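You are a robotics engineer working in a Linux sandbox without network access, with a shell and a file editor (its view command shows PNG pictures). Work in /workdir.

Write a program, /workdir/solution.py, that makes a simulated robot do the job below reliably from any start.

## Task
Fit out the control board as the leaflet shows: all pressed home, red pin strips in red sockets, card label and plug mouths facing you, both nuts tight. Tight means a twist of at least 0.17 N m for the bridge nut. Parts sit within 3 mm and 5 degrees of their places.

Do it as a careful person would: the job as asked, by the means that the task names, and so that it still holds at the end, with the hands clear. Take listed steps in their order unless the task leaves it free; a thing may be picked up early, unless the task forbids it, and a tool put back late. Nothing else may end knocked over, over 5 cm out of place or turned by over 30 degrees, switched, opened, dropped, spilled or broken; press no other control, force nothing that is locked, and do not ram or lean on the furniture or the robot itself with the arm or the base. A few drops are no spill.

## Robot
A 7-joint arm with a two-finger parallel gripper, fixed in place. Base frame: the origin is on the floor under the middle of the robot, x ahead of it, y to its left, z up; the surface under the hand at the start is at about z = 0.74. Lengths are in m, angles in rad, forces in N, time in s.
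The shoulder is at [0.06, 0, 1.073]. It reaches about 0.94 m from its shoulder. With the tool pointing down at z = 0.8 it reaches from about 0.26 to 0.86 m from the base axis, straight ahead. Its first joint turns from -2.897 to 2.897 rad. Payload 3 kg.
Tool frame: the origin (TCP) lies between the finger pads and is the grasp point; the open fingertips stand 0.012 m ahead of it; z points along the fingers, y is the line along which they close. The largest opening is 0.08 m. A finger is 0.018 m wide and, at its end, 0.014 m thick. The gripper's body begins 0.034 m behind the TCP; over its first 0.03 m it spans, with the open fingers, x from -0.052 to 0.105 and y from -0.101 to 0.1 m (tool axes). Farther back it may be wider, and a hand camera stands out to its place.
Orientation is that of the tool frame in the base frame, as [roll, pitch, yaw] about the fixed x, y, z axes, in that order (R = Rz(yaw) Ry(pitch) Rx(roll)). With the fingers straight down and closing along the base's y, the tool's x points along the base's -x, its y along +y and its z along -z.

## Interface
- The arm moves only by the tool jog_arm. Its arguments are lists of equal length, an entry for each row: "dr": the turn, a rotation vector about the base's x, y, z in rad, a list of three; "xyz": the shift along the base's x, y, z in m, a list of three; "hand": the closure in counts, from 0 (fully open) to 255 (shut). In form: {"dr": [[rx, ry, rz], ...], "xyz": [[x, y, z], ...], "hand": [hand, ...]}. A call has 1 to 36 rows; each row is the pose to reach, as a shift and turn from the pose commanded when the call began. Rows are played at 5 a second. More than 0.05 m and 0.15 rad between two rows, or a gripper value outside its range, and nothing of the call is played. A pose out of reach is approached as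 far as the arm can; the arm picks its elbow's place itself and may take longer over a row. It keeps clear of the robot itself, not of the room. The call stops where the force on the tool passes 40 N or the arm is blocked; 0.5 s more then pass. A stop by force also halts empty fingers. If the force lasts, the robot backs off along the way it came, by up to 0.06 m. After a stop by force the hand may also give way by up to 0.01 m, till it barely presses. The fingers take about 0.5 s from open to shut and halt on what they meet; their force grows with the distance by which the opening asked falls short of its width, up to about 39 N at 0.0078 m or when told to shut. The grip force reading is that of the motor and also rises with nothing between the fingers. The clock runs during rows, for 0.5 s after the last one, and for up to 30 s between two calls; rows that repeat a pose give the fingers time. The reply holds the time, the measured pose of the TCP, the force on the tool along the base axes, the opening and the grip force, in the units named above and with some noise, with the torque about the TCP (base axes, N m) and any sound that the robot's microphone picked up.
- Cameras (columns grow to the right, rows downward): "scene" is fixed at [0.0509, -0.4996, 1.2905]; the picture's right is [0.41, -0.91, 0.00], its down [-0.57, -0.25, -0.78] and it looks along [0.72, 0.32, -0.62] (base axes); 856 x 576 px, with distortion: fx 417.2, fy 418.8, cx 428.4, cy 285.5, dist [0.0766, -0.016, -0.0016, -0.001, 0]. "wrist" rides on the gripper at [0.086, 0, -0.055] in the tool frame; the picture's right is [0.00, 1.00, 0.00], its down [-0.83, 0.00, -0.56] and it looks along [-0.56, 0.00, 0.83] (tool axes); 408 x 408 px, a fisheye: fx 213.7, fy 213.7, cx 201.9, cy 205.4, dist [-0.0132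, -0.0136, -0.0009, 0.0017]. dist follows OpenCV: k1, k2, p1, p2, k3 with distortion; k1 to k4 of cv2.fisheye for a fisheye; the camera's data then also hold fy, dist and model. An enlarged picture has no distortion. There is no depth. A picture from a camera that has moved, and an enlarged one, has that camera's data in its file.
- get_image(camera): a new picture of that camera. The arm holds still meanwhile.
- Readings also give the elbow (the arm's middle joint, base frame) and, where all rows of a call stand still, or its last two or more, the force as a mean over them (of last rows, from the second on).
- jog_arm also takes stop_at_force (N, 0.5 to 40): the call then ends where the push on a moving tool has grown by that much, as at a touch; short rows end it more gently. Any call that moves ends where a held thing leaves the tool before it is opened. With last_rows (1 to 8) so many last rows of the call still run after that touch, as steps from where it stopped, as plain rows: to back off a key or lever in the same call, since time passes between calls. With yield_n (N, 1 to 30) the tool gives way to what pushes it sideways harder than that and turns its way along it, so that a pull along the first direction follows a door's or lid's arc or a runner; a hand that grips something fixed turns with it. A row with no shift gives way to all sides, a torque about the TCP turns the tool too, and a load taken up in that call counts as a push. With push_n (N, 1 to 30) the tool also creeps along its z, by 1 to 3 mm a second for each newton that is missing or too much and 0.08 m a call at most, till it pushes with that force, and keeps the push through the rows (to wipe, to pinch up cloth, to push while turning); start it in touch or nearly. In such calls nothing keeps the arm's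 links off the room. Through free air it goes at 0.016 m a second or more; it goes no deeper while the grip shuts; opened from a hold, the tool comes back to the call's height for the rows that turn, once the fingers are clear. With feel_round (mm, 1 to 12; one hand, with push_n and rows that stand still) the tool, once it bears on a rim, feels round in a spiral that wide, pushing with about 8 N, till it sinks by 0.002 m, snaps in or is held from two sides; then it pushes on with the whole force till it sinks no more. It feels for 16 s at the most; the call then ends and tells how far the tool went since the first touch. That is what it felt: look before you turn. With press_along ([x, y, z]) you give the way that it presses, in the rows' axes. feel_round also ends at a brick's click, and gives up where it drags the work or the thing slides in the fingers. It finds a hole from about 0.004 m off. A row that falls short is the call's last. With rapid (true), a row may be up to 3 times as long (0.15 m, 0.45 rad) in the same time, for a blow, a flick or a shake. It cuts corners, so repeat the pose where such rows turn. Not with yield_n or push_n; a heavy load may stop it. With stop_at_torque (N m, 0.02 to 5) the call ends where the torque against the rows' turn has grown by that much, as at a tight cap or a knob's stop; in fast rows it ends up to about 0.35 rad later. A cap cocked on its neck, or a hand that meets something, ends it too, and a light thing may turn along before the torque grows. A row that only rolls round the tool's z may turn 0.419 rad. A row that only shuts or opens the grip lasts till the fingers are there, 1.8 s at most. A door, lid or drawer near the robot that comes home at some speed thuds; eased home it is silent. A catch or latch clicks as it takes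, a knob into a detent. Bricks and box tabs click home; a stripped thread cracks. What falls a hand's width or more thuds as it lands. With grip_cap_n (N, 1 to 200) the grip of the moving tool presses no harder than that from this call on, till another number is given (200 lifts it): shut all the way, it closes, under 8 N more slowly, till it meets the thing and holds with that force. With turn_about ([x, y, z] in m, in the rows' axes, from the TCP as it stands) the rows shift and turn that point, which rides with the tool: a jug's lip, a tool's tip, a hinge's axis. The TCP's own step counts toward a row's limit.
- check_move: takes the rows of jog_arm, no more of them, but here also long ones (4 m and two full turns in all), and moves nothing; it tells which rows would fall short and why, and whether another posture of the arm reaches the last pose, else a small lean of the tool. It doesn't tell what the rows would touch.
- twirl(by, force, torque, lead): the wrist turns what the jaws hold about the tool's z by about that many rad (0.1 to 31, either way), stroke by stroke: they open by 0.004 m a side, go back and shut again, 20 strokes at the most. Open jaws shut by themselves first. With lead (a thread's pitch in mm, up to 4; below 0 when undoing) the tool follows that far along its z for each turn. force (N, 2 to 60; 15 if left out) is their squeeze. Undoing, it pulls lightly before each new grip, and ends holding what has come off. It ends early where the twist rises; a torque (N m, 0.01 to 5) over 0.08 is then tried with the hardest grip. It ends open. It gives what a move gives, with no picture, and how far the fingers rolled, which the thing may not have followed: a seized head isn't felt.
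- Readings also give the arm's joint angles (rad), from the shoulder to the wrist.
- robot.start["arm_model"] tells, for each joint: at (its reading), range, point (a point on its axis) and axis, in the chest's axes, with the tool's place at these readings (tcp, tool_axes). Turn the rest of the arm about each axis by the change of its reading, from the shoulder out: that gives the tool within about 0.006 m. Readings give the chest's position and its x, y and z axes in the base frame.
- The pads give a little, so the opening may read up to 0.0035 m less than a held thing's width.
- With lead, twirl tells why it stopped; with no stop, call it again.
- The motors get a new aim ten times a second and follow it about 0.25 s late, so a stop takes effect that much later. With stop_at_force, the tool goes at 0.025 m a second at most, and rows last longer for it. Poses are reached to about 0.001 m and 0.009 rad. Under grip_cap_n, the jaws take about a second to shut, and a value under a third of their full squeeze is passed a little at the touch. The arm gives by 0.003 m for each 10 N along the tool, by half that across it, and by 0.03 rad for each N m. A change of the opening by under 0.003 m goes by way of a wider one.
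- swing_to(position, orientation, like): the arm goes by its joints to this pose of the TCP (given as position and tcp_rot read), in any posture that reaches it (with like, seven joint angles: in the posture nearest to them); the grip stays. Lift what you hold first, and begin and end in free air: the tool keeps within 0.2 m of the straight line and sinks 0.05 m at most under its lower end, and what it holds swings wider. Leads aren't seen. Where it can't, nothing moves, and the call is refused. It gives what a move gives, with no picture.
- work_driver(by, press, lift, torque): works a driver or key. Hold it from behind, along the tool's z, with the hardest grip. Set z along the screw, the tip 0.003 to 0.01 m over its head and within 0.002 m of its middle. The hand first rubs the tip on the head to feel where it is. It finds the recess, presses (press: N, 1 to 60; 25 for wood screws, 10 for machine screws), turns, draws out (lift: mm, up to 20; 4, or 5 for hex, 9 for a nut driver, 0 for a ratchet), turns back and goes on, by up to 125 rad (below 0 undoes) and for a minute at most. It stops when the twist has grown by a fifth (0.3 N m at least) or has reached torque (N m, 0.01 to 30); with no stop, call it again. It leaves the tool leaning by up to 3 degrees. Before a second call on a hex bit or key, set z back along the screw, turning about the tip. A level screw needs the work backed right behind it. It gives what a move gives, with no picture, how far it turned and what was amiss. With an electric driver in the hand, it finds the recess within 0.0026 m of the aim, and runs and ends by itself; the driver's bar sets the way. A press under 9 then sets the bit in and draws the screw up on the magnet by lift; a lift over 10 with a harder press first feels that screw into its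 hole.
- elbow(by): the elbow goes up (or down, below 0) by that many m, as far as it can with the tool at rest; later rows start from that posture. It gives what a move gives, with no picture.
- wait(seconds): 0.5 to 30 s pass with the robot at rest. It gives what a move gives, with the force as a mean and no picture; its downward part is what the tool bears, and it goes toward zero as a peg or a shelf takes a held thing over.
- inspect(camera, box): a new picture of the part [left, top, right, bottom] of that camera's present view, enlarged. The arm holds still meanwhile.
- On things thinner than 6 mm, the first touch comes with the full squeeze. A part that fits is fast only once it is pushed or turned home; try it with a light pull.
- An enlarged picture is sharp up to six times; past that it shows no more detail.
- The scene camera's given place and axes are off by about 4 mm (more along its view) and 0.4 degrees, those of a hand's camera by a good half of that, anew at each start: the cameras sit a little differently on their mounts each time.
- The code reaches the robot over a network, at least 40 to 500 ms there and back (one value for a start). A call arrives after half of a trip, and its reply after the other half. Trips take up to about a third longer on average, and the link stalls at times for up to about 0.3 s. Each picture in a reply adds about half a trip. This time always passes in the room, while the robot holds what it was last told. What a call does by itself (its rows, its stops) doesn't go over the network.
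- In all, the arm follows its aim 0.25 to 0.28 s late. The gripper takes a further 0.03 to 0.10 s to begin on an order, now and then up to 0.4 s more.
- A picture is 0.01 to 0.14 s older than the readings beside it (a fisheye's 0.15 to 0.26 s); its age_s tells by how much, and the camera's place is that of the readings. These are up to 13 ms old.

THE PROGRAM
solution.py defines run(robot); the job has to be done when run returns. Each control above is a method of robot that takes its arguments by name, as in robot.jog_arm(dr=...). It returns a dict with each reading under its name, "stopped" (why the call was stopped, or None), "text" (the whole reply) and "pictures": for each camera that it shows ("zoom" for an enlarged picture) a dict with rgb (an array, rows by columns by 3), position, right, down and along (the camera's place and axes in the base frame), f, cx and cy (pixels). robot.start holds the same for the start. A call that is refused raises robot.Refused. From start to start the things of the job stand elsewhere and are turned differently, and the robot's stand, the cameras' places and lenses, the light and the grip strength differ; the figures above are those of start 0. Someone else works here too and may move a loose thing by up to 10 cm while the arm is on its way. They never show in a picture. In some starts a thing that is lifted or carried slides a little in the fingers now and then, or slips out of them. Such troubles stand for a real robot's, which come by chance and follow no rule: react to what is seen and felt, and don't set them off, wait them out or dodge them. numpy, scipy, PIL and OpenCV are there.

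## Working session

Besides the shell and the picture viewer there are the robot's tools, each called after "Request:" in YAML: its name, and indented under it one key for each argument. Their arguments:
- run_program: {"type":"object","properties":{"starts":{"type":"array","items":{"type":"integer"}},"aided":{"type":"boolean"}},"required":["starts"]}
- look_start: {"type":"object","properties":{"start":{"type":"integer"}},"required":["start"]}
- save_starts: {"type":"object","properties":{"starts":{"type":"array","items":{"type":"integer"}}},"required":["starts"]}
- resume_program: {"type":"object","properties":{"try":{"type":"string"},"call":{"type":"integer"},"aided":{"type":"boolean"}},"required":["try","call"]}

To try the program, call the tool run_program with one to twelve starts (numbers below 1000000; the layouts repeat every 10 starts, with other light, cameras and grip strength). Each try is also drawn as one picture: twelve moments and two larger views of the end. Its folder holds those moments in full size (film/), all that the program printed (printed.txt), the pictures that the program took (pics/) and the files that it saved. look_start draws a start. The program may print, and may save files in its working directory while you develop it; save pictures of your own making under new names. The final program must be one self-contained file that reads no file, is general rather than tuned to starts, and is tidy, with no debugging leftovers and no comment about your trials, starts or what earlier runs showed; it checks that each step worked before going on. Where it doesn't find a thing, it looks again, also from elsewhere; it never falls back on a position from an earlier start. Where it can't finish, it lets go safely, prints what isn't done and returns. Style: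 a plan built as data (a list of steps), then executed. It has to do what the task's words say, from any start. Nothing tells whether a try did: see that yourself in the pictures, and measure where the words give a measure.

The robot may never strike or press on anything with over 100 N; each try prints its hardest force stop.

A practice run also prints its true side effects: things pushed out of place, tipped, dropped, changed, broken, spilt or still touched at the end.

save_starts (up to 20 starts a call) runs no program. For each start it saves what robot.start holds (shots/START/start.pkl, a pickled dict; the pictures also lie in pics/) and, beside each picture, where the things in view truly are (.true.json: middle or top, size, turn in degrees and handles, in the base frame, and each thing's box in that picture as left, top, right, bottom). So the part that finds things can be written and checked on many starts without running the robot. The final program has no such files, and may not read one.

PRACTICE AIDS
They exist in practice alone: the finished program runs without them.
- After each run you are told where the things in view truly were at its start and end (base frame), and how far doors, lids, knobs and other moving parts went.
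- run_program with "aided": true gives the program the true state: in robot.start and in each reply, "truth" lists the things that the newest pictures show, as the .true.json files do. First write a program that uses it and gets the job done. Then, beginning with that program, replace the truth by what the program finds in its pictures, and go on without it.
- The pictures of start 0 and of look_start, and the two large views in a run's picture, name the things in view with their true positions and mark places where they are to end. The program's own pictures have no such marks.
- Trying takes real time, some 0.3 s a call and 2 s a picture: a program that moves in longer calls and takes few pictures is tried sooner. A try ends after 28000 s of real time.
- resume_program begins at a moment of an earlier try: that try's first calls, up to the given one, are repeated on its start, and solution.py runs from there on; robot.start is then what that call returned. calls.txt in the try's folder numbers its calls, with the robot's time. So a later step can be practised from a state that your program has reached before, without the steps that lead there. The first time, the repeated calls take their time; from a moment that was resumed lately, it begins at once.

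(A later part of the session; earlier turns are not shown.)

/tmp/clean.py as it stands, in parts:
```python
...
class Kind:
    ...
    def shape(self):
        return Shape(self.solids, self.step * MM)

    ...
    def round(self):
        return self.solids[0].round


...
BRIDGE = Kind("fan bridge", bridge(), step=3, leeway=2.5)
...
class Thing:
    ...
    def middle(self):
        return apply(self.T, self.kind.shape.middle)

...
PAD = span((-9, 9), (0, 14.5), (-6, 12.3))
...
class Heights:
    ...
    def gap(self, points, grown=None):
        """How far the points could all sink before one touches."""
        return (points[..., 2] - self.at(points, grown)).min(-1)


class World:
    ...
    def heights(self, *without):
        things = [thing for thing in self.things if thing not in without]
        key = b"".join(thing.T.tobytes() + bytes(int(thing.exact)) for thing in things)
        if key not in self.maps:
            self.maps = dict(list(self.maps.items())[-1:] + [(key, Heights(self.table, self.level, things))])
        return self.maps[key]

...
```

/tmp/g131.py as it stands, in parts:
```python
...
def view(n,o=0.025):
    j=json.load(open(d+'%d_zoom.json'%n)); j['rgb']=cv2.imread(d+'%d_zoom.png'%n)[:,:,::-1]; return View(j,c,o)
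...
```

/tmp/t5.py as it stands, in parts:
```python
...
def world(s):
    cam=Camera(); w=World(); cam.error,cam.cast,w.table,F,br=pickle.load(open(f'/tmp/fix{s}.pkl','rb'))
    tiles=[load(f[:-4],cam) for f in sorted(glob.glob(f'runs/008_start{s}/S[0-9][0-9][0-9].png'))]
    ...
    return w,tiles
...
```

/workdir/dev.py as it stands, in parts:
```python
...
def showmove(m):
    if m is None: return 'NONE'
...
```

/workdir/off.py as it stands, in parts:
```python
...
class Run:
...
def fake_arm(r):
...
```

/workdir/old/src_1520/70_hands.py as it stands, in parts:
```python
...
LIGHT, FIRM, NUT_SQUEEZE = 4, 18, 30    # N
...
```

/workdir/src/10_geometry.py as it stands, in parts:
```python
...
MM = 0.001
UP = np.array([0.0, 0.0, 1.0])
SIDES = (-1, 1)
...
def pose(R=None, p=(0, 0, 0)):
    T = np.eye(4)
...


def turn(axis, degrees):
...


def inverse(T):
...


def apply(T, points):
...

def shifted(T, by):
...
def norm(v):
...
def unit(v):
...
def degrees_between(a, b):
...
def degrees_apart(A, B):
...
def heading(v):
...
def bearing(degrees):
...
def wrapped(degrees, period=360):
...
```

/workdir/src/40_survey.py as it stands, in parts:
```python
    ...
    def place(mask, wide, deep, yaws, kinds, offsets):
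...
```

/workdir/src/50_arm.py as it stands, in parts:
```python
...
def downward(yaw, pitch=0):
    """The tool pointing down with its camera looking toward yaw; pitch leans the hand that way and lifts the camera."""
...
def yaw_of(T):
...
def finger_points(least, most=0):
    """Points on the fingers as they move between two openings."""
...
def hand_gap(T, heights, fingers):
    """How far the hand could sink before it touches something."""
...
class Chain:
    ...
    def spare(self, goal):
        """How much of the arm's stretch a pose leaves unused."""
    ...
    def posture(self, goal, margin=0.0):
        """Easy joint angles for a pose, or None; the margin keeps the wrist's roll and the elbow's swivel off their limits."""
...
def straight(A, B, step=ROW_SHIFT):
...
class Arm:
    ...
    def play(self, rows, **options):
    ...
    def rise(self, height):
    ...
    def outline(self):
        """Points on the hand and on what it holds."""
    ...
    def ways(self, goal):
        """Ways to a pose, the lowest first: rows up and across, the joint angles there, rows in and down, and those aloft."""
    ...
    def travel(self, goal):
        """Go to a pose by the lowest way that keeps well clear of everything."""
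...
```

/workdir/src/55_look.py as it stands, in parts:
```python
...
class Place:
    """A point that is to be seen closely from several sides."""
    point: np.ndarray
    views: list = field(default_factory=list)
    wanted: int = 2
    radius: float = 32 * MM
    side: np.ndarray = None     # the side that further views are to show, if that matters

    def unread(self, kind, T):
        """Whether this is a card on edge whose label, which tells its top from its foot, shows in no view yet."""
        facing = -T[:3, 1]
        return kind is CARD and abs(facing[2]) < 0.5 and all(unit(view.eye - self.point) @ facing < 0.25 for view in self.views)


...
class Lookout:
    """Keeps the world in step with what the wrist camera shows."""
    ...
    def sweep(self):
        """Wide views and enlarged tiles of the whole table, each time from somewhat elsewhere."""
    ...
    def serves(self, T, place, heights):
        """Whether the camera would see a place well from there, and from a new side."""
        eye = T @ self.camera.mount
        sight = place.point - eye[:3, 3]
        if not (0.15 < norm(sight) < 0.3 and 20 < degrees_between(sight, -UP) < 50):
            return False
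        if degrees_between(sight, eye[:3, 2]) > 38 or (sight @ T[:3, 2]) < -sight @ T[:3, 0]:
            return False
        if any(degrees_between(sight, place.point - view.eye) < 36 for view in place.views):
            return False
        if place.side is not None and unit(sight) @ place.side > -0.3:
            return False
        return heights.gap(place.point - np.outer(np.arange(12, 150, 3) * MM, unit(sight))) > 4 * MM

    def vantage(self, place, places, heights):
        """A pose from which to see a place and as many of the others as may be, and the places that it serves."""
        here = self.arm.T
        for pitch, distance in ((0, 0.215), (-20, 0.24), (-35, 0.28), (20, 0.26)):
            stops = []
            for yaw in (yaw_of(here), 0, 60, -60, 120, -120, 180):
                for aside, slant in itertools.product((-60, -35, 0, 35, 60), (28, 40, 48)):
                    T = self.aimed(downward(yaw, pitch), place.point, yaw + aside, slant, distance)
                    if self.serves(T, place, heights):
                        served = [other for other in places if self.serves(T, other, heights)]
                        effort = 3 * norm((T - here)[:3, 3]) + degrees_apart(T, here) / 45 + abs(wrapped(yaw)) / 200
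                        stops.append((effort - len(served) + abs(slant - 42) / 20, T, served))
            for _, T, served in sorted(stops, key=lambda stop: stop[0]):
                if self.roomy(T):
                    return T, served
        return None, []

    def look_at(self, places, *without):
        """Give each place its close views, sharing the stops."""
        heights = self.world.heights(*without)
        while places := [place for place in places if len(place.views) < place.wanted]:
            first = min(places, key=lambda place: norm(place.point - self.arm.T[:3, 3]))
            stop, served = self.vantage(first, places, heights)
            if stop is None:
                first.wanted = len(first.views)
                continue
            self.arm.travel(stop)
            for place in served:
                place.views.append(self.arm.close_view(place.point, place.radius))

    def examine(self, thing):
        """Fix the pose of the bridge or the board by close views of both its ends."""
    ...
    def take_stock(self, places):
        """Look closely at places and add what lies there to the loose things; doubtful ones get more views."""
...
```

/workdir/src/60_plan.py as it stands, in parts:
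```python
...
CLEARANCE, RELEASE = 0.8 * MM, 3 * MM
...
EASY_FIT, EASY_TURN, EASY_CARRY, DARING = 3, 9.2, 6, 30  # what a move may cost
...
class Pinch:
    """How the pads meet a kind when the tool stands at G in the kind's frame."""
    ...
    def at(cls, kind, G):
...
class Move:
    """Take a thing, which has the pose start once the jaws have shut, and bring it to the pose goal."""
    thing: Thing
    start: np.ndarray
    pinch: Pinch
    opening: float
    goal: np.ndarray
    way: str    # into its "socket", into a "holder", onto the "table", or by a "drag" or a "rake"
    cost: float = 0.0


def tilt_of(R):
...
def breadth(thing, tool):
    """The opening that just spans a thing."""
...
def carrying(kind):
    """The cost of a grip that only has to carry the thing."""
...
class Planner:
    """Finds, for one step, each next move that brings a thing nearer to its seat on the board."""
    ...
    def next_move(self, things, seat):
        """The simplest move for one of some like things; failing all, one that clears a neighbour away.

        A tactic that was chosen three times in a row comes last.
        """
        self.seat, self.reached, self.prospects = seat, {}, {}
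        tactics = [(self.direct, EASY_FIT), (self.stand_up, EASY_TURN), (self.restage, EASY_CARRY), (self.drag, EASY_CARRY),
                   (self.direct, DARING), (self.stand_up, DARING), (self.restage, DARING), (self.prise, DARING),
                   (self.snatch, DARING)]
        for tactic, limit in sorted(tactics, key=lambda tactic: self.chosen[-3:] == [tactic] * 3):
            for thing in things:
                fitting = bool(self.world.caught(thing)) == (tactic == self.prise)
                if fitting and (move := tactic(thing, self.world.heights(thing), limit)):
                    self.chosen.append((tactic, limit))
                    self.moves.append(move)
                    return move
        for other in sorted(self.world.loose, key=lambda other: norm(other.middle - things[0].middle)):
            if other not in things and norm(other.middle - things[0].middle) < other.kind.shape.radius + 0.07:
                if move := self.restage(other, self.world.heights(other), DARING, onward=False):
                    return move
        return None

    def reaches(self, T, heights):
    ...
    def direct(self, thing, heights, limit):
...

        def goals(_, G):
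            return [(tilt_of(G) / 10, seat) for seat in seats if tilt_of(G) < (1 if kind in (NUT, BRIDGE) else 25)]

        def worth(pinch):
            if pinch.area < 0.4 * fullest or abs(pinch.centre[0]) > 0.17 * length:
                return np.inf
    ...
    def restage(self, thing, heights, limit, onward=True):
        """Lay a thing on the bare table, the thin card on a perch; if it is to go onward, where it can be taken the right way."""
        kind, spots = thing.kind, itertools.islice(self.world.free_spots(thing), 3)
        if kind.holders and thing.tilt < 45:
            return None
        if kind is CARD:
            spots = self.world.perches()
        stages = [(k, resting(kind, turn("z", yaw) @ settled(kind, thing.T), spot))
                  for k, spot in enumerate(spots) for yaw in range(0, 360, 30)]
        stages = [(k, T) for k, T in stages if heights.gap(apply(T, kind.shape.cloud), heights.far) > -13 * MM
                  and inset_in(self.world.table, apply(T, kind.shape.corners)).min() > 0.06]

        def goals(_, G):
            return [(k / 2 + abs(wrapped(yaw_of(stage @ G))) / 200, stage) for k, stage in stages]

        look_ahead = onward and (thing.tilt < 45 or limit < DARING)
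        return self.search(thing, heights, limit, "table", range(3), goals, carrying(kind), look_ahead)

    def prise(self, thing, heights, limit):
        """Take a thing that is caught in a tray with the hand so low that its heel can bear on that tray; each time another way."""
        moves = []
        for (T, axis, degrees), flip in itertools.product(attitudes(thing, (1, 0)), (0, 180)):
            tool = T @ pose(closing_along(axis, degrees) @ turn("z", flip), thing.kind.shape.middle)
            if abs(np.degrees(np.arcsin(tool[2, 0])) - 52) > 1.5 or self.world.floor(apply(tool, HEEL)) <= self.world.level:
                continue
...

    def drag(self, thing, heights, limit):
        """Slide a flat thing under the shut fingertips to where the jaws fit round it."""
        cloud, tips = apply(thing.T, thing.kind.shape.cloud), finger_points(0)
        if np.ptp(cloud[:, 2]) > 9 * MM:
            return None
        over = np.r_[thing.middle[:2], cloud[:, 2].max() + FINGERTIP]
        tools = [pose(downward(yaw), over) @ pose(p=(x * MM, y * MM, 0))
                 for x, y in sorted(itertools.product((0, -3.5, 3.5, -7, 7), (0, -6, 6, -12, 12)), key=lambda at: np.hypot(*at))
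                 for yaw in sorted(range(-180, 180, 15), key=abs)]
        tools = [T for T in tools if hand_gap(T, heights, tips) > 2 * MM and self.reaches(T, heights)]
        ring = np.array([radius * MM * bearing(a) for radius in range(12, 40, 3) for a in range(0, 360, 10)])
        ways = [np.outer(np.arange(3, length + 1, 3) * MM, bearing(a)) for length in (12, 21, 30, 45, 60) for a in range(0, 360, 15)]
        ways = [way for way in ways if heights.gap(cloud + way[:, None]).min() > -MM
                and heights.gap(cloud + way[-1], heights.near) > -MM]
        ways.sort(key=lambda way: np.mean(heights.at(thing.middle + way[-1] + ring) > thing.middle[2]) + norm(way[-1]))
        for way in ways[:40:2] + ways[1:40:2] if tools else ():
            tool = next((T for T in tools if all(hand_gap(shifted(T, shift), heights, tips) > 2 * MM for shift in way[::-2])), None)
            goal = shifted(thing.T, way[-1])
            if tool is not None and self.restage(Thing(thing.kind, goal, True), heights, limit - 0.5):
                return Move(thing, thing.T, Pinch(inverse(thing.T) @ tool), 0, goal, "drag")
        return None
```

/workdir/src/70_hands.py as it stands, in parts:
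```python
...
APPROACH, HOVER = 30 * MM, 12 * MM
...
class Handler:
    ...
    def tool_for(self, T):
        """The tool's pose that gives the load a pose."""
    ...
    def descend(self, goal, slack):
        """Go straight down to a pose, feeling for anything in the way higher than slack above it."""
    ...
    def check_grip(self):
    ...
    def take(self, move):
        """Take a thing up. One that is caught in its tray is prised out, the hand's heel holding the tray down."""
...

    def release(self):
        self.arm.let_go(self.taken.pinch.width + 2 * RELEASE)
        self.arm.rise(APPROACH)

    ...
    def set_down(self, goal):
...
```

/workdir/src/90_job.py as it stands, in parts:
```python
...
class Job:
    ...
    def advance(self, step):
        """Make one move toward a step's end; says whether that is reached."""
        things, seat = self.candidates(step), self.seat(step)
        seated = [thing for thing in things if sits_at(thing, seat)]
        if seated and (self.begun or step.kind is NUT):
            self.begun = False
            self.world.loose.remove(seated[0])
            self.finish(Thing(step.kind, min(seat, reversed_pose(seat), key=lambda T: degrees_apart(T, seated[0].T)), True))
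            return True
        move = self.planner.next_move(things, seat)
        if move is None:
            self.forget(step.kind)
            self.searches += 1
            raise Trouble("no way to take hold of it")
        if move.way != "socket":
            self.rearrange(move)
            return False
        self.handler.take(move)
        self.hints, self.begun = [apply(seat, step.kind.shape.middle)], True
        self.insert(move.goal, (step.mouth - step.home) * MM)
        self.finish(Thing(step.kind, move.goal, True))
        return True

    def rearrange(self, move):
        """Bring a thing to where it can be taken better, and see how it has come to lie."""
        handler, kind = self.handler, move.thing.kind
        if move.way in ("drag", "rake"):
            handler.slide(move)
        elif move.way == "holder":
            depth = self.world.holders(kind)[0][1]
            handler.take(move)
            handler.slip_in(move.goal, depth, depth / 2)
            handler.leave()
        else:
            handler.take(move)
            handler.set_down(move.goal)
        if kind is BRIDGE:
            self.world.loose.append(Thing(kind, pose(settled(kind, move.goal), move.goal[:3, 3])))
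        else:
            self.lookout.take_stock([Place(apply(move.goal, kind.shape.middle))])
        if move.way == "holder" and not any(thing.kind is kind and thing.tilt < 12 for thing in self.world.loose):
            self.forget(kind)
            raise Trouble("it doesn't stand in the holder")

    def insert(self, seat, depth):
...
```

View /tmp/m1.png

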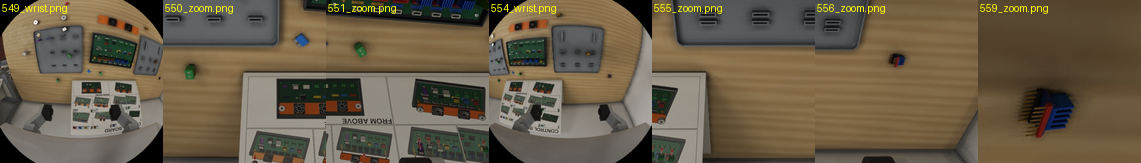

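```bash
cd /workdir; cat > /tmp/ed7.py <<'E'
import sys; sys.path.insert(0,'/tmp'); from sub import *
# farther looks
sub('src/55_look.py','''    side: np.ndarray = None     # the side that further views are to show, if that matters
''','''    side: np.ndarray = None     # the side that further views are to show, if that matters
    leeway: float = 0.0         # how much farther off than usual the camera may be
''')
sub('src/55_look.py','if not (0.15 < norm(sight) < 0.3 and','if not (0.15 < norm(sight) < 0.3 + place.leeway and')
sub('src/55_look.py','place.point, yaw + aside, slant, distance)','place.point, yaw + aside, slant, distance + place.leeway)')
sub('src/55_look.py','''            if stop is None:
                first.wanted = len(first.views)
                continue
''','''            if stop is None:
                first.leeway += 0.07
                if first.leeway > 0.25 or len(first.views) > 1:
                    first.wanted = len(first.views)
                continue
''')
# restage: don't repeat a fruitless attitude
sub('src/60_plan.py','''        def goals(_, G):
            return [(k / 2 + abs(wrapped(yaw_of(stage @ G))) / 200, stage) for k, stage in stages]

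        look_ahead = onward and (thing.tilt < 45 or limit < DARING)
        return''','''        look_ahead = onward and (thing.tilt < 45 or limit < DARING)
        fruitless = [move.start for move in self.moves if abs(tilt_of(move.goal) - tilt_of(move.start)) < 20]
        fruitless = fruitless + [thing.T] if fruitless and not look_ahead else []
        stages = [(k / 2 + 2 * sum(degrees_apart(T, other) < 75 for other in fruitless), T) for k, T in stages]

        def goals(_, G):
            return [(cost + abs(wrapped(yaw_of(stage @ G))) / 200, stage) for cost, stage in stages]

        return''')
sub('src/60_plan.py','''        """Lay a thing on the bare table, the thin card on a perch; if it is to go onward, where it can be taken the right way."""
''','''        """Lay a thing on the bare table, the thin card on a perch.

        If it is to go onward, it is laid where it can be taken the right way, or else turned as it hasn't lain yet.
        """
''')
sub('src/60_plan.py','''    way: str    # into its "socket", into a "holder", onto the "table", or by a "drag" or a "rake"
    cost: float = 0.0
''','''    way: str    # into its "socket", into a "holder", onto the "table", by a "drag" or a "rake", or to "fetch" another thing
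    cost: float = 0.0
    quarry: Thing = None        # that other thing, and the stroke from the goal that sweeps it nearer
    stroke: np.ndarray = None
''')
sub('src/60_plan.py','''(self.snatch, DARING)]''','''(self.snatch, DARING), (self.fetch, DARING)]''')
sub('src/60_plan.py','''    def drag(self, thing, heights, limit):''','''    def sweeps(self, thing, heights):
        """Poses of the bridge with the edge of its far end behind a thing, each with a clear stroke; the best first."""
        cloud, outward = apply(thing.T, thing.kind.shape.cloud), (thing.middle - self.chain.points[1]) * [1, 1, 0]
        underside, found = BRIDGE.shape.cloud[BRIDGE.shape.cloud[:, 2] < MM], []
        for side, angle, veer, length in itertools.product(SIDES, range(20, 80, 10), (0, 10, 20), (130, 100, 70, 45)):
            yaw = heading(outward) + side * angle
            across, stroke = bearing(yaw + side * 90), length * MM * bearing(yaw + side * (90 + veer))
            way = np.linspace(0, 1, length // 4)[:, None, None] * stroke
            radius = norm(outward + stroke * (1 - 6 / length))
            if radius > norm(outward) - 0.02 or heights.gap(cloud[::5] + way, heights.wide).min() < -3 * MM:
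                continue
            edge = np.r_[thing.middle[:2], self.world.level + 1.5 * MM] + (((cloud - thing.middle) @ across).min() - 6 * MM) * across
            for slope, overhang in itertools.product((3, 7, 11), (28, 14)):
                R = turn("z", yaw) @ turn("y", slope)
                corner = np.array([116, side * 22, 0]) * MM
                T = pose(R, edge + overhang * MM * bearing(yaw) - R @ corner)
                if heights.gap(apply(T, underside) + way, heights.wide).min() > -0.5 * MM:
                    cramped = heights.gap(cloud + stroke, heights.far) < -13 * MM
                    found.append((max(radius, 0.83) / 0.01 + cramped + veer / 15 + slope / 10 - overhang / 10, T, stroke))
        return [sweep[1:] for sweep in sorted(found, key=lambda sweep: sweep[0])]

    def fetch(self, thing, heights, limit):
        """Take the bridge by a fan and sweep a thing that is out of reach nearer with it."""
        bridge = next((other for other in self.world.loose if other.kind is BRIDGE and other is not thing), None)
        if bridge is None or norm(thing.middle - self.chain.points[1]) < self.chain.stretch + 0.17:
            return None
        around, grips = self.world.heights(bridge), []
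        for lean, spin in itertools.product((21, 30, 39), (0, 180)):
            G = pose(downward(0, -lean), (-52 * MM, 0, 0))
            G = shifted(G, ((4.3 + BRIDGE.leeway + 0.5) * MM - apply(G, PAD.corners)[:, 2].min()) * UP)
            start, pinch = bridge.T @ pose(turn("z", spin)), Pinch.at(BRIDGE, G)
            opening = breadth(bridge, start @ G) + 10 * MM
            if (carrying(BRIDGE)(pinch) < limit and self.reaches(start @ G, around)
                    and hand_gap(start @ G, around, finger_points(pinch.width, opening)) > CLEARANCE):
                grips.append((start, pinch, opening))
        for (T, stroke), (start, pinch, opening) in itertools.product(self.sweeps(thing, heights), grips):
            tools = [shifted(T @ pinch.G, share * stroke) for share in np.linspace(0, 1, 9)]
            if (min(map(self.chain.spare, tools)) > 5 * MM and self.reaches(tools[0], heights) and self.reaches(tools[-1], heights)
                    and min(hand_gap(tool, heights, finger_points(pinch.width)) for tool in tools) > 3 * MM):
                return Move(bridge, start, pinch, opening, T, "fetch", quarry=thing, stroke=stroke)
        return None

    def drag(self, thing, heights, limit):''')
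sub('src/70_hands.py','''    def release(self):''','''    def fetch(self, move):
        """Sweep a thing nearer with the load, and lay that back where it was."""
        arm, tool = self.arm, self.tool_for(move.goal)
        arm.travel(shifted(tool, APPROACH * UP))
        self.check_grip()
        self.descend(tool, 4 * MM)
        arm.play(straight(arm.aim, shifted(arm.aim, move.stroke), 4 * MM), stop_at_force=LIGHT)
        arm.play(straight(arm.aim, shifted(arm.aim, -8 * MM * unit(move.stroke))) * 2)
        arm.rise(APPROACH)
        self.set_down(move.start)

    def release(self):''')
sub('src/90_job.py','''        if move.way != "socket":
            self.rearrange(move)
            return False
''','''        if move.way != "socket":
            self.fetch(move) if move.way == "fetch" else self.rearrange(move)
            return False
''')
sub('src/90_job.py','''    def rearrange(self, move):''','''    def fetch(self, move):
        """Bring a thing within reach with the help of the bridge, once that has been seen closely."""
        if not move.thing.exact:
            return self.lookout.examine(move.thing)
        self.hints = [move.quarry.middle, move.quarry.middle + move.stroke]
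        self.handler.take(move)
        self.handler.fetch(move)
        self.world.loose.remove(move.quarry)
        self.world.loose.append(Thing(BRIDGE, move.start))
        self.lookout.take_stock([Place(self.hints[1])])

    def rearrange(self, move):''')
E
python /tmp/ed7.py; cat > /tmp/f4.py <<'E'
import sys; sys.path.insert(0,'/workdir')
from off import *
np.set_printoptions(precision=3,suppress=True)
rng=np.random.default_rng(int(sys.argv[1]))
def case(run,p,lying=False):
    r=Run(run,0); W=r.world
    far=sorted([t for t in W.loose if t.kind is not BRIDGE],key=lambda t:-norm(t.middle-r.chain.points[1]))
    th=far[0]; p0=th.middle.copy()
    if p is None:
        for _ in range(200):
            th=far[rng.integers(2)]; p0=th.middle.copy()
            q=p0+rng.uniform(.05,.1)*bearing(rng.uniform(0,360)); T=shifted(th.T,(q-p0)*[1,1,0])
            H=W.heights(th)
            if norm(q-r.chain.points[1])>.955 and H.gap(apply(T,th.kind.shape.cloud),H.wide)>-.003: p=q; break
        else: print(run,'none'); return
    th.T=shifted(th.T,(np.r_[p[:2],p0[2]]-p0))
    P=Planner(W,r.chain); t=time.time(); mv=P.fetch(th,W.heights(th),DARING); t=time.time()-t
    a=fake_arm(r); a.aim=a.T; L=Lookout(a); pl=Place(th.middle); H=W.heights(); ds=[]
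    class V: pass
    while len(pl.views)<2 and pl.leeway<.25:
        T,_=L.vantage(pl,[pl],H)
        if T is None: pl.leeway+=.07; continue
        v=V(); v.eye=(T@a.camera.mount)[:3,3]; pl.views.append(v); ds.append(round(norm(v.eye-pl.point),2))
    rad=lambda q: round(norm((q-r.chain.points[1])[:2]),3)
    print(run,th.kind.name,th.middle,'r',rad(th.middle),'views',ds,'t',round(t,1),showmove(mv),mv and (mv.stroke,rad(th.middle+mv.stroke)),'nsweeps',len(P.sweeps(th,W.heights(th))),flush=True)
    if mv:
        W.loose.remove(mv.thing); a.load=Thing(BRIDGE,inverse(mv.pinch.G)); a.asked=0
        def go(A,B):
            q=r.chain.posture(A); a.reading=dict(a.reading,**{'joint angles':q,'opening':.04}); a.aim=A
            hs,pts=W.heights(),a.outline()
            return next((True for g in (hs.far,hs.wide) for w in a.ways(B) if all(hs.gap(apply(T,pts),g)>5*MM for T in w[3])),False)
        A=shifted(mv.start@mv.pinch.G,APPROACH*UP); B=shifted(mv.goal@mv.pinch.G,APPROACH*UP)
        print('    ways',go(A,B),go(shifted(B,mv.stroke),A),flush=True)
if sys.argv[1]=='0':
    case('037_start122',np.array([.797,.583])); case('036_start110',np.array([.972,.298]))
for run in sys.argv[2:]: case(run,None)
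E
(timeout 200 python /tmp/f4.py 0 036_start110 037_start122 037_start124 037_start126 > /tmp/o0.txt 2>&1 & timeout 200 python /tmp/f4.py 1 037_start121 037_start123 037_start124 037_start126 037_start127 037_start128 037_start129 036_start115 > /tmp/o1.txt 2>&1; wait); cat /tmp/o0.txt /tmp/o1.txt | cut -c1-300
```

```text
037_start122 blue driver [0.797 0.583 0.751] r 0.94 views [np.float64(0.24), np.float64(0.31)] t 0.6 fetch fan bridge (500.3 123.1 -1.8|-0.1 -0.5 84.2) -> [786. 489.] [y y84 p-31>y58 p-19 a56 w39.7 o54.0 c0.0] (array([-0.121,  0.048,  0.   ]), np.float64(0.882)) nsweeps 164
    ways True True
036_start110 blue driver [0.972 0.298 0.751] r 0.959 views [np.float64(0.28)] t 0.4 NONE None nsweeps 9
036_start110 gold driver [0.926 0.303 0.751] r 0.918 views [np.float64(0.24)] t 0.3 NONE None nsweeps 0
037_start122 blue driver [0.835 0.516 0.747] r 0.931 views [np.float64(0.33)] t 0.4 fetch fan bridge (500.3 123.1 -1.8|-0.1 -0.5 84.2) -> [742. 536.] [y y84 p-22>y14 p-10 a73 w39.7 o54.0 c0.0] (array([-0.014, -0.129,  0.   ]), np.float64(0.853)) nsweeps 72
    ways True True
037_start124 blue driver [0.748 0.588 0.751] r 0.905 views [np.float64(0.22), np.float64(0.24)] t 0.7 fetch fan bridge (545.6 304.5 13.0|-0.0 0.0 93.3) -> [772. 496.] [y y93 p-30>y81 p-23 a56 w39.7 o54.0 c0.0] (array([-0.128,  0.021,  0.   ]), np.float64(0.828)) nsweeps 463
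    ways True True
037_start126 nut [ 0.881 -0.372  0.746] r 0.902 views [np.float64(0.26), np.float64(0.26)] t 0.6 NONE None nsweeps 258
037_start121 gold driver [0.814 0.548 0.751] r 0.932 views [np.float64(0.24), np.float64(0.28)] t 0.8 fetch fan bridge (580.7 333.5 12.5|0.6 0.5 89.8) -> [814. 453.] [y y90 p-30>y66 p-23 a56 w39.7 o54.0 c0.0] (array([-0.13 ,  0.009,  0.   ]), np.float64(0.837)) nsweeps 437
    ways True True
037_start123 yellow fuse [ 0.881 -0.375  0.742] r 0.903 views [np.float64(0.21), np.float64(0.21)] t 0.5 fetch fan bridge (517.9 320.9 10.8|-2.6 5.1 151.8) -> [ 808. -437.] [y y152 p-25>y15 p-23 a56 w39.7 o54.0 c0.0] (array([-0.043,  0.09 ,  0.   ]), np.float64(0.829)) nsweeps 214
    ways True True
037_start124 blue driver [0.954 0.335 0.751] r 0.954 views [np.float64(0.28)] t 0.4 NONE None nsweeps 26
037_start126 nut [ 0.893 -0.385  0.746] r 0.917 views [np.float64(0.26), np.float64(0.29)] t 0.7 NONE None nsweeps 297
037_start127 blue driver [0.788 0.537 0.751] r 0.904 views [np.float64(0.24), np.float64(0.26)] t 0.8 fetch fan bridge (542.6 258.5 12.3|-0.0 0.0 119.5) -> [807. 444.] [y y119 p-39>y76 p-28 a51 w39.7 o54.0 c0.0] (array([-0.126,  0.031,  0.   ]), np.float64(0.827)) nsweeps 389
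    ways True True
037_start128 plug [ 0.933 -0.234  0.752] r 0.904 views [np.float64(0.24), np.float64(0.28)] t 0.7 fetch fan bridge (537.2 380.1 11.2|-4.2 -1.7 60.5) -> [ 869. -304.] [y y60 p-32>y25 p-23 a56 w39.7 o54.0 c0.0] (array([-0.057,  0.082,  0.   ]), np.float64(0.83)) nsweeps 176
    ways True True
037_start129 red fuse [ 0.96  -0.303  0.742] r 0.949 views [np.float64(0.24), np.float64(0.31)] t 0.7 NONE None nsweeps 193
036_start115 nut [ 0.922 -0.365  0.747] r 0.937 views [np.float64(0.33)] t 0.8 fetch fan bridge (519.1 410.0 9.2|-6.5 5.2 134.4) -> [ 842. -415.] [y y135 p-34>y7 p-28 a51 w39.7 o54.0 c0.0] (array([-0.059,  0.116,  0.   ]), np.float64(0.841)) nsweeps 323
    ways True True
```

```bash
cd /workdir; cat > /tmp/ed8.py <<'E'
import sys; sys.path.insert(0,'/tmp'); from sub import *
sub('src/55_look.py','20 < degrees_between(sight, -UP) < 50):','20 < degrees_between(sight, -UP) < 50 + 50 * place.leeway):')
sub('src/55_look.py','place.point - view.eye) < 36 for view','place.point - view.eye) < 36 - 50 * place.leeway for view')
sub('src/55_look.py','(28, 40, 48)):','(28, 40, 48 + 50 * place.leeway)):')
sub('src/55_look.py','# how much farther off than usual the camera may be','# how much farther off than usual the camera may be, and so lower and less far round')
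E
python /tmp/ed8.py; cat >> /tmp/f4.py <<'E'
E
python - <<'E'
s=open('/tmp/f4.py').read()
s=s.replace("    if mv:\n","""    if not mv:
        bridge=next(o for o in W.loose if o.kind is BRIDGE); around=W.heights(bridge); gs=[]
        print('    bridge',fmt(bridge.T))
        for lean, spin in itertools.product((12,21, 30, 39), (0, 180)):
            G = pose(downward(0, -lean), (-52 * MM, 0, 0))
            G = shifted(G, ((4.3 + BRIDGE.leeway + 0.5) * MM - apply(G, PAD.corners)[:, 2].min()) * UP)
            start, pinch = bridge.T @ pose(turn("z", spin)), Pinch.at(BRIDGE, G)
            opening = breadth(bridge, start @ G) + 10 * MM
            hs=W.heights(th); sw=P.sweeps(th,hs)
            sp=[(round(1000*min(r.chain.spare(T@G),r.chain.spare(shifted(T@G,st)))),round(1000*min(hand_gap(shifted(T@G,k*st),hs,finger_points(.04)) for k in (0,.5,1)))) for T,st in sw]
            print('    ',lean,spin,'area',round(pinch.area),'reach',P.reaches(start@G,around),'gap',round(1000*hand_gap(start @ G, around, finger_points(pinch.width, opening)),1),sorted(sp)[-3:])
    if mv:
""")
open('/tmp/f4.py','w').write(s)
E
(timeout 200 python /tmp/f4.py 0 036_start110 037_start122 037_start124 037_start126 > /tmp/o0.txt 2>&1 & timeout 200 python /tmp/f4.py 1 037_start121 037_start123 037_start124 037_start126 037_start127 037_start128 037_start129 036_start115 > /tmp/o1.txt 2>&1; wait); cat /tmp/o0.txt /tmp/o1.txt | sed 's/np.float64//g' | cut -c1-170
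```

```text
037_start122 blue driver [0.797 0.583 0.751] r 0.94 views [(0.24), (0.31)] t 0.6 fetch fan bridge (500.3 123.1 -1.8|-0.1 -0.5 84.2) -> [786. 489.] [y y84 p-31>y58 p-19 a5
    ways True True
036_start110 blue driver [0.972 0.298 0.751] r 0.959 views [(0.28), (0.49)] t 0.4 NONE None nsweeps 9
    bridge (580.7 283.6 13.1|0.0 0.0 90.0)
     12 0 area 94 reach True gap 16.5 [(-59, 18), (-59, 18), (-59, 18)]
     12 180 area 94 reach False gap 16.5 [(-59, 18), (-59, 18), (-59, 18)]
     21 0 area 73 reach True gap 16.5 [(-43, 18), (-43, 18), (-43, 18)]
     21 180 area 73 reach False gap 16.5 [(-43, 18), (-43, 18), (-43, 18)]
     30 0 area 56 reach True gap 14.9 [(-30, 18), (-30, 18), (-30, 18)]
     30 180 area 56 reach False gap 16.5 [(-30, 18), (-30, 18), (-30, 18)]
     39 0 area 51 reach True gap -3.0 [(-19, 5), (-19, 5), (-19, 5)]
     39 180 area 51 reach False gap 12.7 [(-19, 5), (-19, 5), (-19, 5)]
036_start110 gold driver [0.926 0.303 0.751] r 0.918 views [(0.24), (0.45)] t 0.3 NONE None nsweeps 0
    bridge (580.7 283.6 13.1|0.0 0.0 90.0)
     12 0 area 94 reach True gap 16.5 []
     12 180 area 94 reach False gap 16.5 []
     21 0 area 73 reach True gap 16.5 []
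     21 180 area 73 reach False gap 16.5 []
     30 0 area 56 reach True gap 14.9 []
     30 180 area 56 reach False gap 16.5 []
     39 0 area 51 reach True gap -3.0 []
     39 180 area 51 reach False gap 12.7 []
037_start122 blue driver [0.835 0.516 0.747] r 0.931 views [(0.33), (0.43)] t 0.4 fetch fan bridge (500.3 123.1 -1.8|-0.1 -0.5 84.2) -> [742. 536.] [y y84 p-22>y14 p-10 a
    ways True True
037_start124 blue driver [0.748 0.588 0.751] r 0.905 views [(0.22), (0.24)] t 0.7 fetch fan bridge (545.6 304.5 13.0|-0.0 0.0 93.3) -> [772. 496.] [y y93 p-30>y81 p-23 a5
    ways True True
037_start126 nut [ 0.881 -0.372  0.746] r 0.902 views [(0.26), (0.26)] t 0.6 NONE None nsweeps 258
    bridge (508.0 214.7 6.7|-18.9 0.1 90.7)
     12 0 area 94 reach True gap 0.4 [(35, 17), (35, 19), (35, 19)]
     12 180 area 94 reach True gap 0.1 [(35, 17), (35, 19), (35, 19)]
     21 0 area 73 reach True gap 0.4 [(59, 17), (59, 19), (59, 19)]
     21 180 area 73 reach True gap 0.1 [(59, 17), (59, 19), (59, 19)]
     30 0 area 56 reach True gap 0.4 [(79, 17), (79, 19), (79, 19)]
     30 180 area 56 reach True gap 0.1 [(79, 17), (79, 19), (79, 19)]
     39 0 area 51 reach False gap -13.9 [(93, 17), (93, 19), (93, 19)]
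     39 180 area 51 reach True gap 0.1 [(93, 17), (93, 19), (93, 19)]
037_start121 gold driver [0.814 0.548 0.751] r 0.932 views [(0.24), (0.28)] t 0.7 fetch fan bridge (580.7 333.5 12.5|0.6 0.5 89.8) -> [814. 453.] [y y90 p-30>y66 p-23 a56
    ways True True
037_start123 yellow fuse [ 0.881 -0.375  0.742] r 0.903 views [(0.21), (0.21)] t 0.5 fetch fan bridge (517.9 320.9 10.8|-2.6 5.1 151.8) -> [ 808. -437.] [y y152 p-25>y15 
    ways True True
037_start124 blue driver [0.954 0.335 0.751] r 0.954 views [(0.28), (0.49)] t 0.4 NONE None nsweeps 26
    bridge (545.6 304.5 13.0|-0.0 0.0 93.3)
     12 0 area 94 reach True gap 7.2 [(-74, 42), (-73, 30), (-64, 30)]
     12 180 area 94 reach False gap 16.2 [(-74, 42), (-73, 30), (-64, 30)]
     21 0 area 73 reach True gap 7.0 [(-55, 30), (-54, 41), (-46, 30)]
     21 180 area 73 reach False gap 16.2 [(-55, 30), (-54, 41), (-46, 30)]
     30 0 area 56 reach True gap 6.2 [(-40, 29), (-38, 41), (-31, 29)]
     30 180 area 56 reach False gap 16.2 [(-40, 29), (-38, 41), (-31, 29)]
     39 0 area 51 reach True gap 6.2 [(-27, 25), (-24, 41), (-19, 25)]
     39 180 area 51 reach False gap 10.5 [(-27, 25), (-24, 41), (-19, 25)]
037_start126 nut [ 0.893 -0.385  0.746] r 0.917 views [(0.26), (0.29)] t 0.7 NONE None nsweeps 297
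    bridge (508.0 214.7 6.7|-18.9 0.1 90.7)
     12 0 area 94 reach True gap 0.4 [(20, 19), (20, 20), (20, 26)]
     12 180 area 94 reach True gap 0.1 [(20, 19), (20, 20), (20, 26)]
     21 0 area 73 reach True gap 0.4 [(43, 19), (43, 20), (43, 26)]
     21 180 area 73 reach True gap 0.1 [(43, 19), (43, 20), (43, 26)]
     30 0 area 56 reach True gap 0.4 [(63, 19), (63, 19), (63, 25)]
     30 180 area 56 reach True gap 0.1 [(63, 19), (63, 19), (63, 25)]
     39 0 area 51 reach False gap -13.9 [(78, 19), (78, 19), (78, 25)]
     39 180 area 51 reach True gap 0.1 [(78, 19), (78, 19), (78, 25)]
037_start127 blue driver [0.788 0.537 0.751] r 0.904 views [(0.24), (0.26)] t 0.7 fetch fan bridge (542.6 258.5 12.3|-0.0 0.0 119.5) -> [807. 444.] [y y119 p-39>y76 p-28 
    ways True True
037_start128 plug [ 0.933 -0.234  0.752] r 0.904 views [(0.24), (0.28)] t 0.7 fetch fan bridge (537.2 380.1 11.2|-4.2 -1.7 60.5) -> [ 869. -304.] [y y60 p-32>y25 p-23 a56
    ways True True
037_start129 red fuse [ 0.96  -0.303  0.742] r 0.949 views [(0.24), (0.31)] t 0.7 NONE None nsweeps 193
    bridge (469.0 401.8 -0.1|-0.0 0.0 81.8)
     12 0 area 94 reach True gap -3.2 [(-12, 30), (-12, 30), (0, 18)]
     12 180 area 94 reach False gap -3.2 [(-12, 30), (-12, 30), (0, 18)]
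     21 0 area 73 reach True gap -3.2 [(12, 30), (12, 30), (22, 18)]
     21 180 area 73 reach False gap -3.2 [(12, 30), (12, 30), (22, 18)]
     30 0 area 56 reach False gap -3.2 [(32, 29), (32, 29), (39, 18)]
     30 180 area 56 reach False gap -3.2 [(32, 29), (32, 29), (39, 18)]
     39 0 area 51 reach False gap -3.2 [(47, 25), (47, 25), (52, 5)]
     39 180 area 51 reach False gap -3.2 [(47, 25), (47, 25), (52, 5)]
036_start115 nut [ 0.922 -0.365  0.747] r 0.937 views [(0.33), (0.43)] t 0.8 fetch fan bridge (519.1 410.0 9.2|-6.5 5.2 134.4) -> [ 842. -415.] [y y135 p-34>y7 p-28 a51 w
    ways True True
```

```bash
cd /workdir; python - <<'E'
import re
s=open('src/60_plan.py').read()
a=s.index('    def fetch(self'); b=s.index('    def drag(self')
s=s[:a]+'''    def end_grips(self, bridge):
        """Grips on the bridge's near fan or near end, with the hand leaning back: its pose, the pinch and the opening."""
        heights = self.world.heights(bridge)
        for (x, z), lean, spin, room in itertools.product(((-55, 7.3), (-98, -6)), (21, 30, 39), (0, 180), (5 * MM, 2 * MM)):
            start, G = bridge.T @ pose(turn("z", spin)), pose(downward(0, -lean), (x * MM, 0, 0))
            G = shifted(G, (z * MM - apply(G, PAD.corners)[:, 2].min()) * UP)
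            opening = breadth(bridge, start @ G) + 2 * room
            gap = hand_gap(start @ G, heights, finger_points(opening - 10 * MM, opening))
            pinch = Pinch.at(BRIDGE, shifted(G, max(2 * CLEARANCE - gap, 0) * UP))
            if pinch.area > 40 and self.reaches(start @ pinch.G, heights):
                yield start, pinch, opening

    def fetch(self, thing, heights, limit):
        """Sweep a thing that is out of reach nearer with the bridge, which may first have to be laid clear."""
        bridge = next((other for other in self.world.loose if other.kind is BRIDGE and other is not thing), None)
        if bridge is None or norm(thing.middle - self.chain.points[1]) < self.chain.stretch + 0.17:
            return None
        grips = list(self.end_grips(bridge))
        if not grips:
            return self.restage(bridge, self.world.heights(bridge), limit, onward=False)
        for (T, stroke), (start, pinch, opening) in itertools.product(self.sweeps(thing, heights), grips):
            tools = [shifted(T @ pinch.G, share * stroke) for share in np.linspace(0, 1, 9)]
            if (min(map(self.chain.spare, tools)) > 4 * MM and all(self.reaches(tool, heights) for tool in tools[::8])
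                    and min(hand_gap(tool, heights, finger_points(pinch.width)) for tool in tools) > 3 * MM):
                return Move(bridge, start, pinch, opening, T, "fetch", quarry=thing, stroke=stroke)
        return None

'''+s[b:]
open('src/60_plan.py','w').write(s)
s=open('/tmp/f4.py').read()
a=s.index('    if not mv:'); b=s.index('    if mv:')
s=s[:a]+s[b:]
s=s.replace('    if mv:','    if mv and mv.way=="fetch":').replace("mv and (mv.stroke,rad(th.middle+mv.stroke))","mv and mv.way=='fetch' and (rad(th.middle+mv.stroke),mv.pinch.G[0,3].round(3))")
open('/tmp/f4.py','w').write(s)
E
(timeout 200 python /tmp/f4.py 0 036_start110 037_start122 037_start124 037_start126 > /tmp/o0.txt 2>&1 & timeout 200 python /tmp/f4.py 1 037_start121 037_start123 037_start124 037_start126 037_start127 037_start128 037_start129 036_start115 > /tmp/o1.txt 2>&1; wait); cat /tmp/o0.txt /tmp/o1.txt | sed 's/np.float64//g' | cut -c1-270; cat hooks.py | cut -c1-200
```

```text
037_start122 blue driver [0.797 0.583 0.751] r 0.94 views [(0.24), (0.31)] t 0.6 fetch fan bridge (500.3 123.1 -1.8|-0.1 -0.5 84.2) -> [786. 489.] [y y84 p-31>y58 p-19 a56 w39.7 o54.0 c0.0] ((0.882), (-0.055)) nsweeps 164
    ways True True
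036_start110 blue driver [0.972 0.298 0.751] r 0.959 views [(0.28), (0.49)] t 0.5 NONE None nsweeps 9
036_start110 gold driver [0.926 0.303 0.751] r 0.918 views [(0.24), (0.45)] t 0.3 NONE None nsweeps 0
037_start122 blue driver [0.835 0.516 0.747] r 0.931 views [(0.33), (0.43)] t 0.4 fetch fan bridge (500.3 123.1 -1.8|-0.1 -0.5 84.2) -> [746. 551.] [y y84 p-31>y4 p-19 a56 w39.7 o54.0 c0.0] ((0.853), (-0.055)) nsweeps 72
    ways True True
037_start124 blue driver [0.748 0.588 0.751] r 0.905 views [(0.22), (0.24)] t 0.7 fetch fan bridge (545.6 304.5 13.0|-0.0 0.0 93.3) -> [772. 496.] [y y93 p-30>y81 p-23 a56 w39.7 o54.0 c0.0] ((0.828), (-0.055)) nsweeps 463
    ways True True
037_start126 nut [ 0.881 -0.372  0.746] r 0.902 views [(0.26), (0.26)] t 0.7 fetch fan bridge (508.0 214.7 6.7|-18.9 0.1 90.7) -> [ 809. -433.] [y y91 p-28>y16 p-19 a53 w39.7 o48.0 c0.0] ((0.824), (-0.055)) nsweeps 258
    ways True True
037_start121 gold driver [0.814 0.548 0.751] r 0.932 views [(0.24), (0.28)] t 0.7 fetch fan bridge (580.7 333.5 12.5|0.6 0.5 89.8) -> [814. 453.] [y y90 p-30>y66 p-23 a56 w39.7 o54.0 c0.0] ((0.837), (-0.055)) nsweeps 437
    ways True True
037_start123 yellow fuse [ 0.881 -0.375  0.742] r 0.903 views [(0.21), (0.21)] t 0.5 fetch fan bridge (517.9 320.9 10.8|-2.6 5.1 151.8) -> [ 820. -448.] [y y152 p-34>y25 p-32 a66 w44.0 o54.0 c0.0] ((0.829), (-0.098)) nsweeps 214
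    ways True True
037_start124 blue driver [0.954 0.335 0.751] r 0.954 views [(0.28), (0.49)] t 0.5 NONE None nsweeps 26
037_start126 nut [ 0.893 -0.385  0.746] r 0.917 views [(0.26), (0.29)] t 0.7 fetch fan bridge (508.0 214.7 6.7|-18.9 0.1 90.7) -> [ 811. -432.] [y y91 p-28>y5 p-19 a53 w39.7 o48.0 c0.0] ((0.822), (-0.055)) nsweeps 297
    ways True True
037_start127 blue driver [0.788 0.537 0.751] r 0.904 views [(0.24), (0.26)] t 0.7 fetch fan bridge (542.6 258.5 12.3|-0.0 0.0 119.5) -> [807. 444.] [y y119 p-30>y76 p-19 a56 w39.7 o54.0 c0.0] ((0.827), (-0.055)) nsweeps 389
    ways True True
037_start128 plug [ 0.933 -0.234  0.752] r 0.904 views [(0.24), (0.28)] t 0.7 fetch fan bridge (537.2 380.1 11.2|-4.2 -1.7 60.5) -> [ 869. -304.] [y y60 p-32>y25 p-23 a56 w39.7 o54.0 c0.0] ((0.83), (-0.055)) nsweeps 176
    ways True True
037_start129 red fuse [ 0.96  -0.303  0.742] r 0.949 views [(0.24), (0.31)] t 1.9 table fan bridge (469.0 401.8 -0.1|-0.0 0.0 81.8) -> [350. 360.] [y y82 p0>y82 p-0 a36 w39.7 o54.0 c3.8] False nsweeps 193
036_start115 nut [ 0.922 -0.365  0.747] r 0.937 views [(0.33), (0.43)] t 0.8 fetch fan bridge (519.1 410.0 9.2|-6.5 5.2 134.4) -> [ 852. -428.] [y y135 p-34>y17 p-28 a66 w44.0 o54.0 c0.0] ((0.827), (-0.098)) nsweeps 323
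    ways True True
import os
TRUE_NAME = {'blue driver': 'blue stepper', 'gold driver': 'gold stepper', 'nut': 'nut', 'plug': 'plug', 'relay': 'relay', 'radio module': 'radio', 'memory card': 'card', 'memory stick': 'stick', 'fan
def truly(thing):
    """the true thing nearest to an estimated one: offset of its middle (mm, in the thing's axes), yaw and tilt"""
    ts = [t for t in DEV.get('truth') or () if 'centre' in t and max(t['size']) < 2.2 * thing.kind.shape.radius + 0.004]
    if not ts: return 'no truth'
    c = apply(thing.T, thing.kind.shape.corners); mid = (c.min(0) + c.max(0)) / 2
    t = min(ts, key=lambda t: norm(np.array(t['centre']) - mid))
    return 'TRUE %s d%s dyaw %.0f tilt %s/%.0f z%s' % (t['name'][:14], np.round((np.array(t['centre']) - mid) @ (thing.T[:3, :3] if thing.tilt < 30 else np.eye(3)) * 1000, 1), wrapped(t['yaw'] - headi
wrap(Handler, 'come_over', lambda s, r, pre, m: log(' over', fmtm(DEV['m']), np.round(r * 1000, 2), truly(m.thing)))
wrap(Handler, 'take', lambda s, r, pre, m: log(' took %.1f' % (s.arm.opening * 1000), np.round((s.arm.load.T @ m.pinch.G)[:3, 3] * 1000, 2)))
wrap(Handler, 'weight', lambda s, r, pre, *a: a and log(' weight %.2f' % r))
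def _load(s, r, pre, view):
    if degrees_between(s.carried().middle - view.eye, -UP) < 30: return log(' load unseen', truly(s.carried()))
    m = DEV['ms'][-5]; c = s.arm.load.kind.shape.middle; was = Thing(s.arm.load.kind, s.arm.T @ pre['load'])
    log(' load', fmtm(m), np.round((apply(m.T, c) - was.middle) @ was.T[:3, :3] * 1000, 2), [round(x.score) for x in DEV['ms'][-5:]], ('ADOPTED %.1f' % ((s.carried().T - was.T)[2, 3] * 1000)) * (not n
wrap(Arm, 'stand_off', lambda s, r, pre, ground, *a: log('  off %.1f -> %.1f' % ((pre['T'][2, 3] - ground) * 1000, (s.T[2, 3] - ground) * 1000), np.round(s.force, 1)))
wrap(Handler, 'comes_alone', lambda s, r, pre, e: r or log(' CAUGHT'))
wrap(Handler, 'check_load', _load)
wrap(Handler, 'check_fixture', lambda s, r, pre, f, view: log(' fixture', fmtm(DEV['m']), np.round((inverse(f.T) @ DEV['m'].T)[:2, 3] * 1000, 2)))
def _push(s, r, pre, force, rows, **o):
    log('  push', force, ' '.join('%s%s' % (k[0], v) for k, v in o.items()), (rel(s.T @ s.load.T) if s.load else rel(s.T)) if BOARD in s.world.fixtures else '', 'd', np.round((s.T - pre['T'])[:3, 3] *
wrap(Arm, 'push', _push)
for _n in ('slip_in', 'set_down', 'slide', 'leave', 'lower_round', 'grip', 'clear_hand', 'set_aside', 'put_back', 'lower', 'press_home', 'release', 'descend', 'tighten'): wrap(Handler, _n, lambda *a, 
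wrap(Handler, 'press_top', lambda s, r, pre, t: log(' top', r))
wrap(Handler, 'is_fast', lambda s, r, pre: log(' fast?', r))
def preload(job, folder):
    """take the first survey from an earlier run on the same start"""
    def pickles(f):
        out = []
        with open(f, 'rb') as h:
            while True:
                try: out.append(pickle.load(h))
                except EOFError: return out
    w = next(w for w in pickles(folder + '/worlds.pkl') if w['tag'] in ('survey', 'end')); raw = pickles(folder + '/views.pkl'); cache = {}
    vars(job.arm.camera).update(w['camera']); W = job.world; W.table, W.level = w['table'], w['level']
    def view(n):
        if n not in cache: d = dict(raw[n - 1]); d['rgb'] = cv2.imdecode(d['png'], 1); cache[n] = View(d, job.arm.camera, d['opening'])
        return cache[n]
    mk = lambda t: Thing(NAMED[t[0]], t[1], t[2], [view(n) for n in t[3]])
    W.fixtures = {NAMED[t[0]]: mk(t) for t in w['fixtures']}; W.loose = [mk(t) for t in w['loose']]
    for t in W.loose:
        if t.kind is not BRIDGE: t.T = W.rested(t.kind, t.T)
    job.lookout.calibrated, job.lookout.surveys, job.stale = True, 1, False
wrap(Lookout, 'sits_right', lambda s, r, pre, t, *a: log('FITTED', t.kind.name, r, fmtm(DEV['ms'][-2]), rel(DEV['ms'][-2].T), 'tight', fmtm(DEV['m']), truly(t)))
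START = int(os.getcwd().split('start')[-1].split('/')[0]) if 'start' in os.getcwd() else 0
_advance = Job.advance
class Skip(Exception): pass
def advance(self, step):
    if DEV.get('step') is not step: DEV['step'], DEV['t0'] = step, self.arm.reading['clock']; log('=== STEP', PLAN.index(step), step.kind.name)
    if self.arm.reading['clock'] - DEV['t0'] > DEV.get('step_limit', 1e9): log('SKIPPED'); print('SKIPPED', step.kind.name); return True
    try: return _advance(self, step)
    except Trouble as t: log('STEP TROUBLE', str(t)[:150]); raise
    except Exception: log('BUG', traceback.format_exc()); raise
Job.advance = advance
_top = Handler.press_top
def press_top(self, t):
    DEV['quiet'] = True
    try: return _top(self, t)
    finally: DEV['quiet'] = False
Handler.press_top = press_top
```

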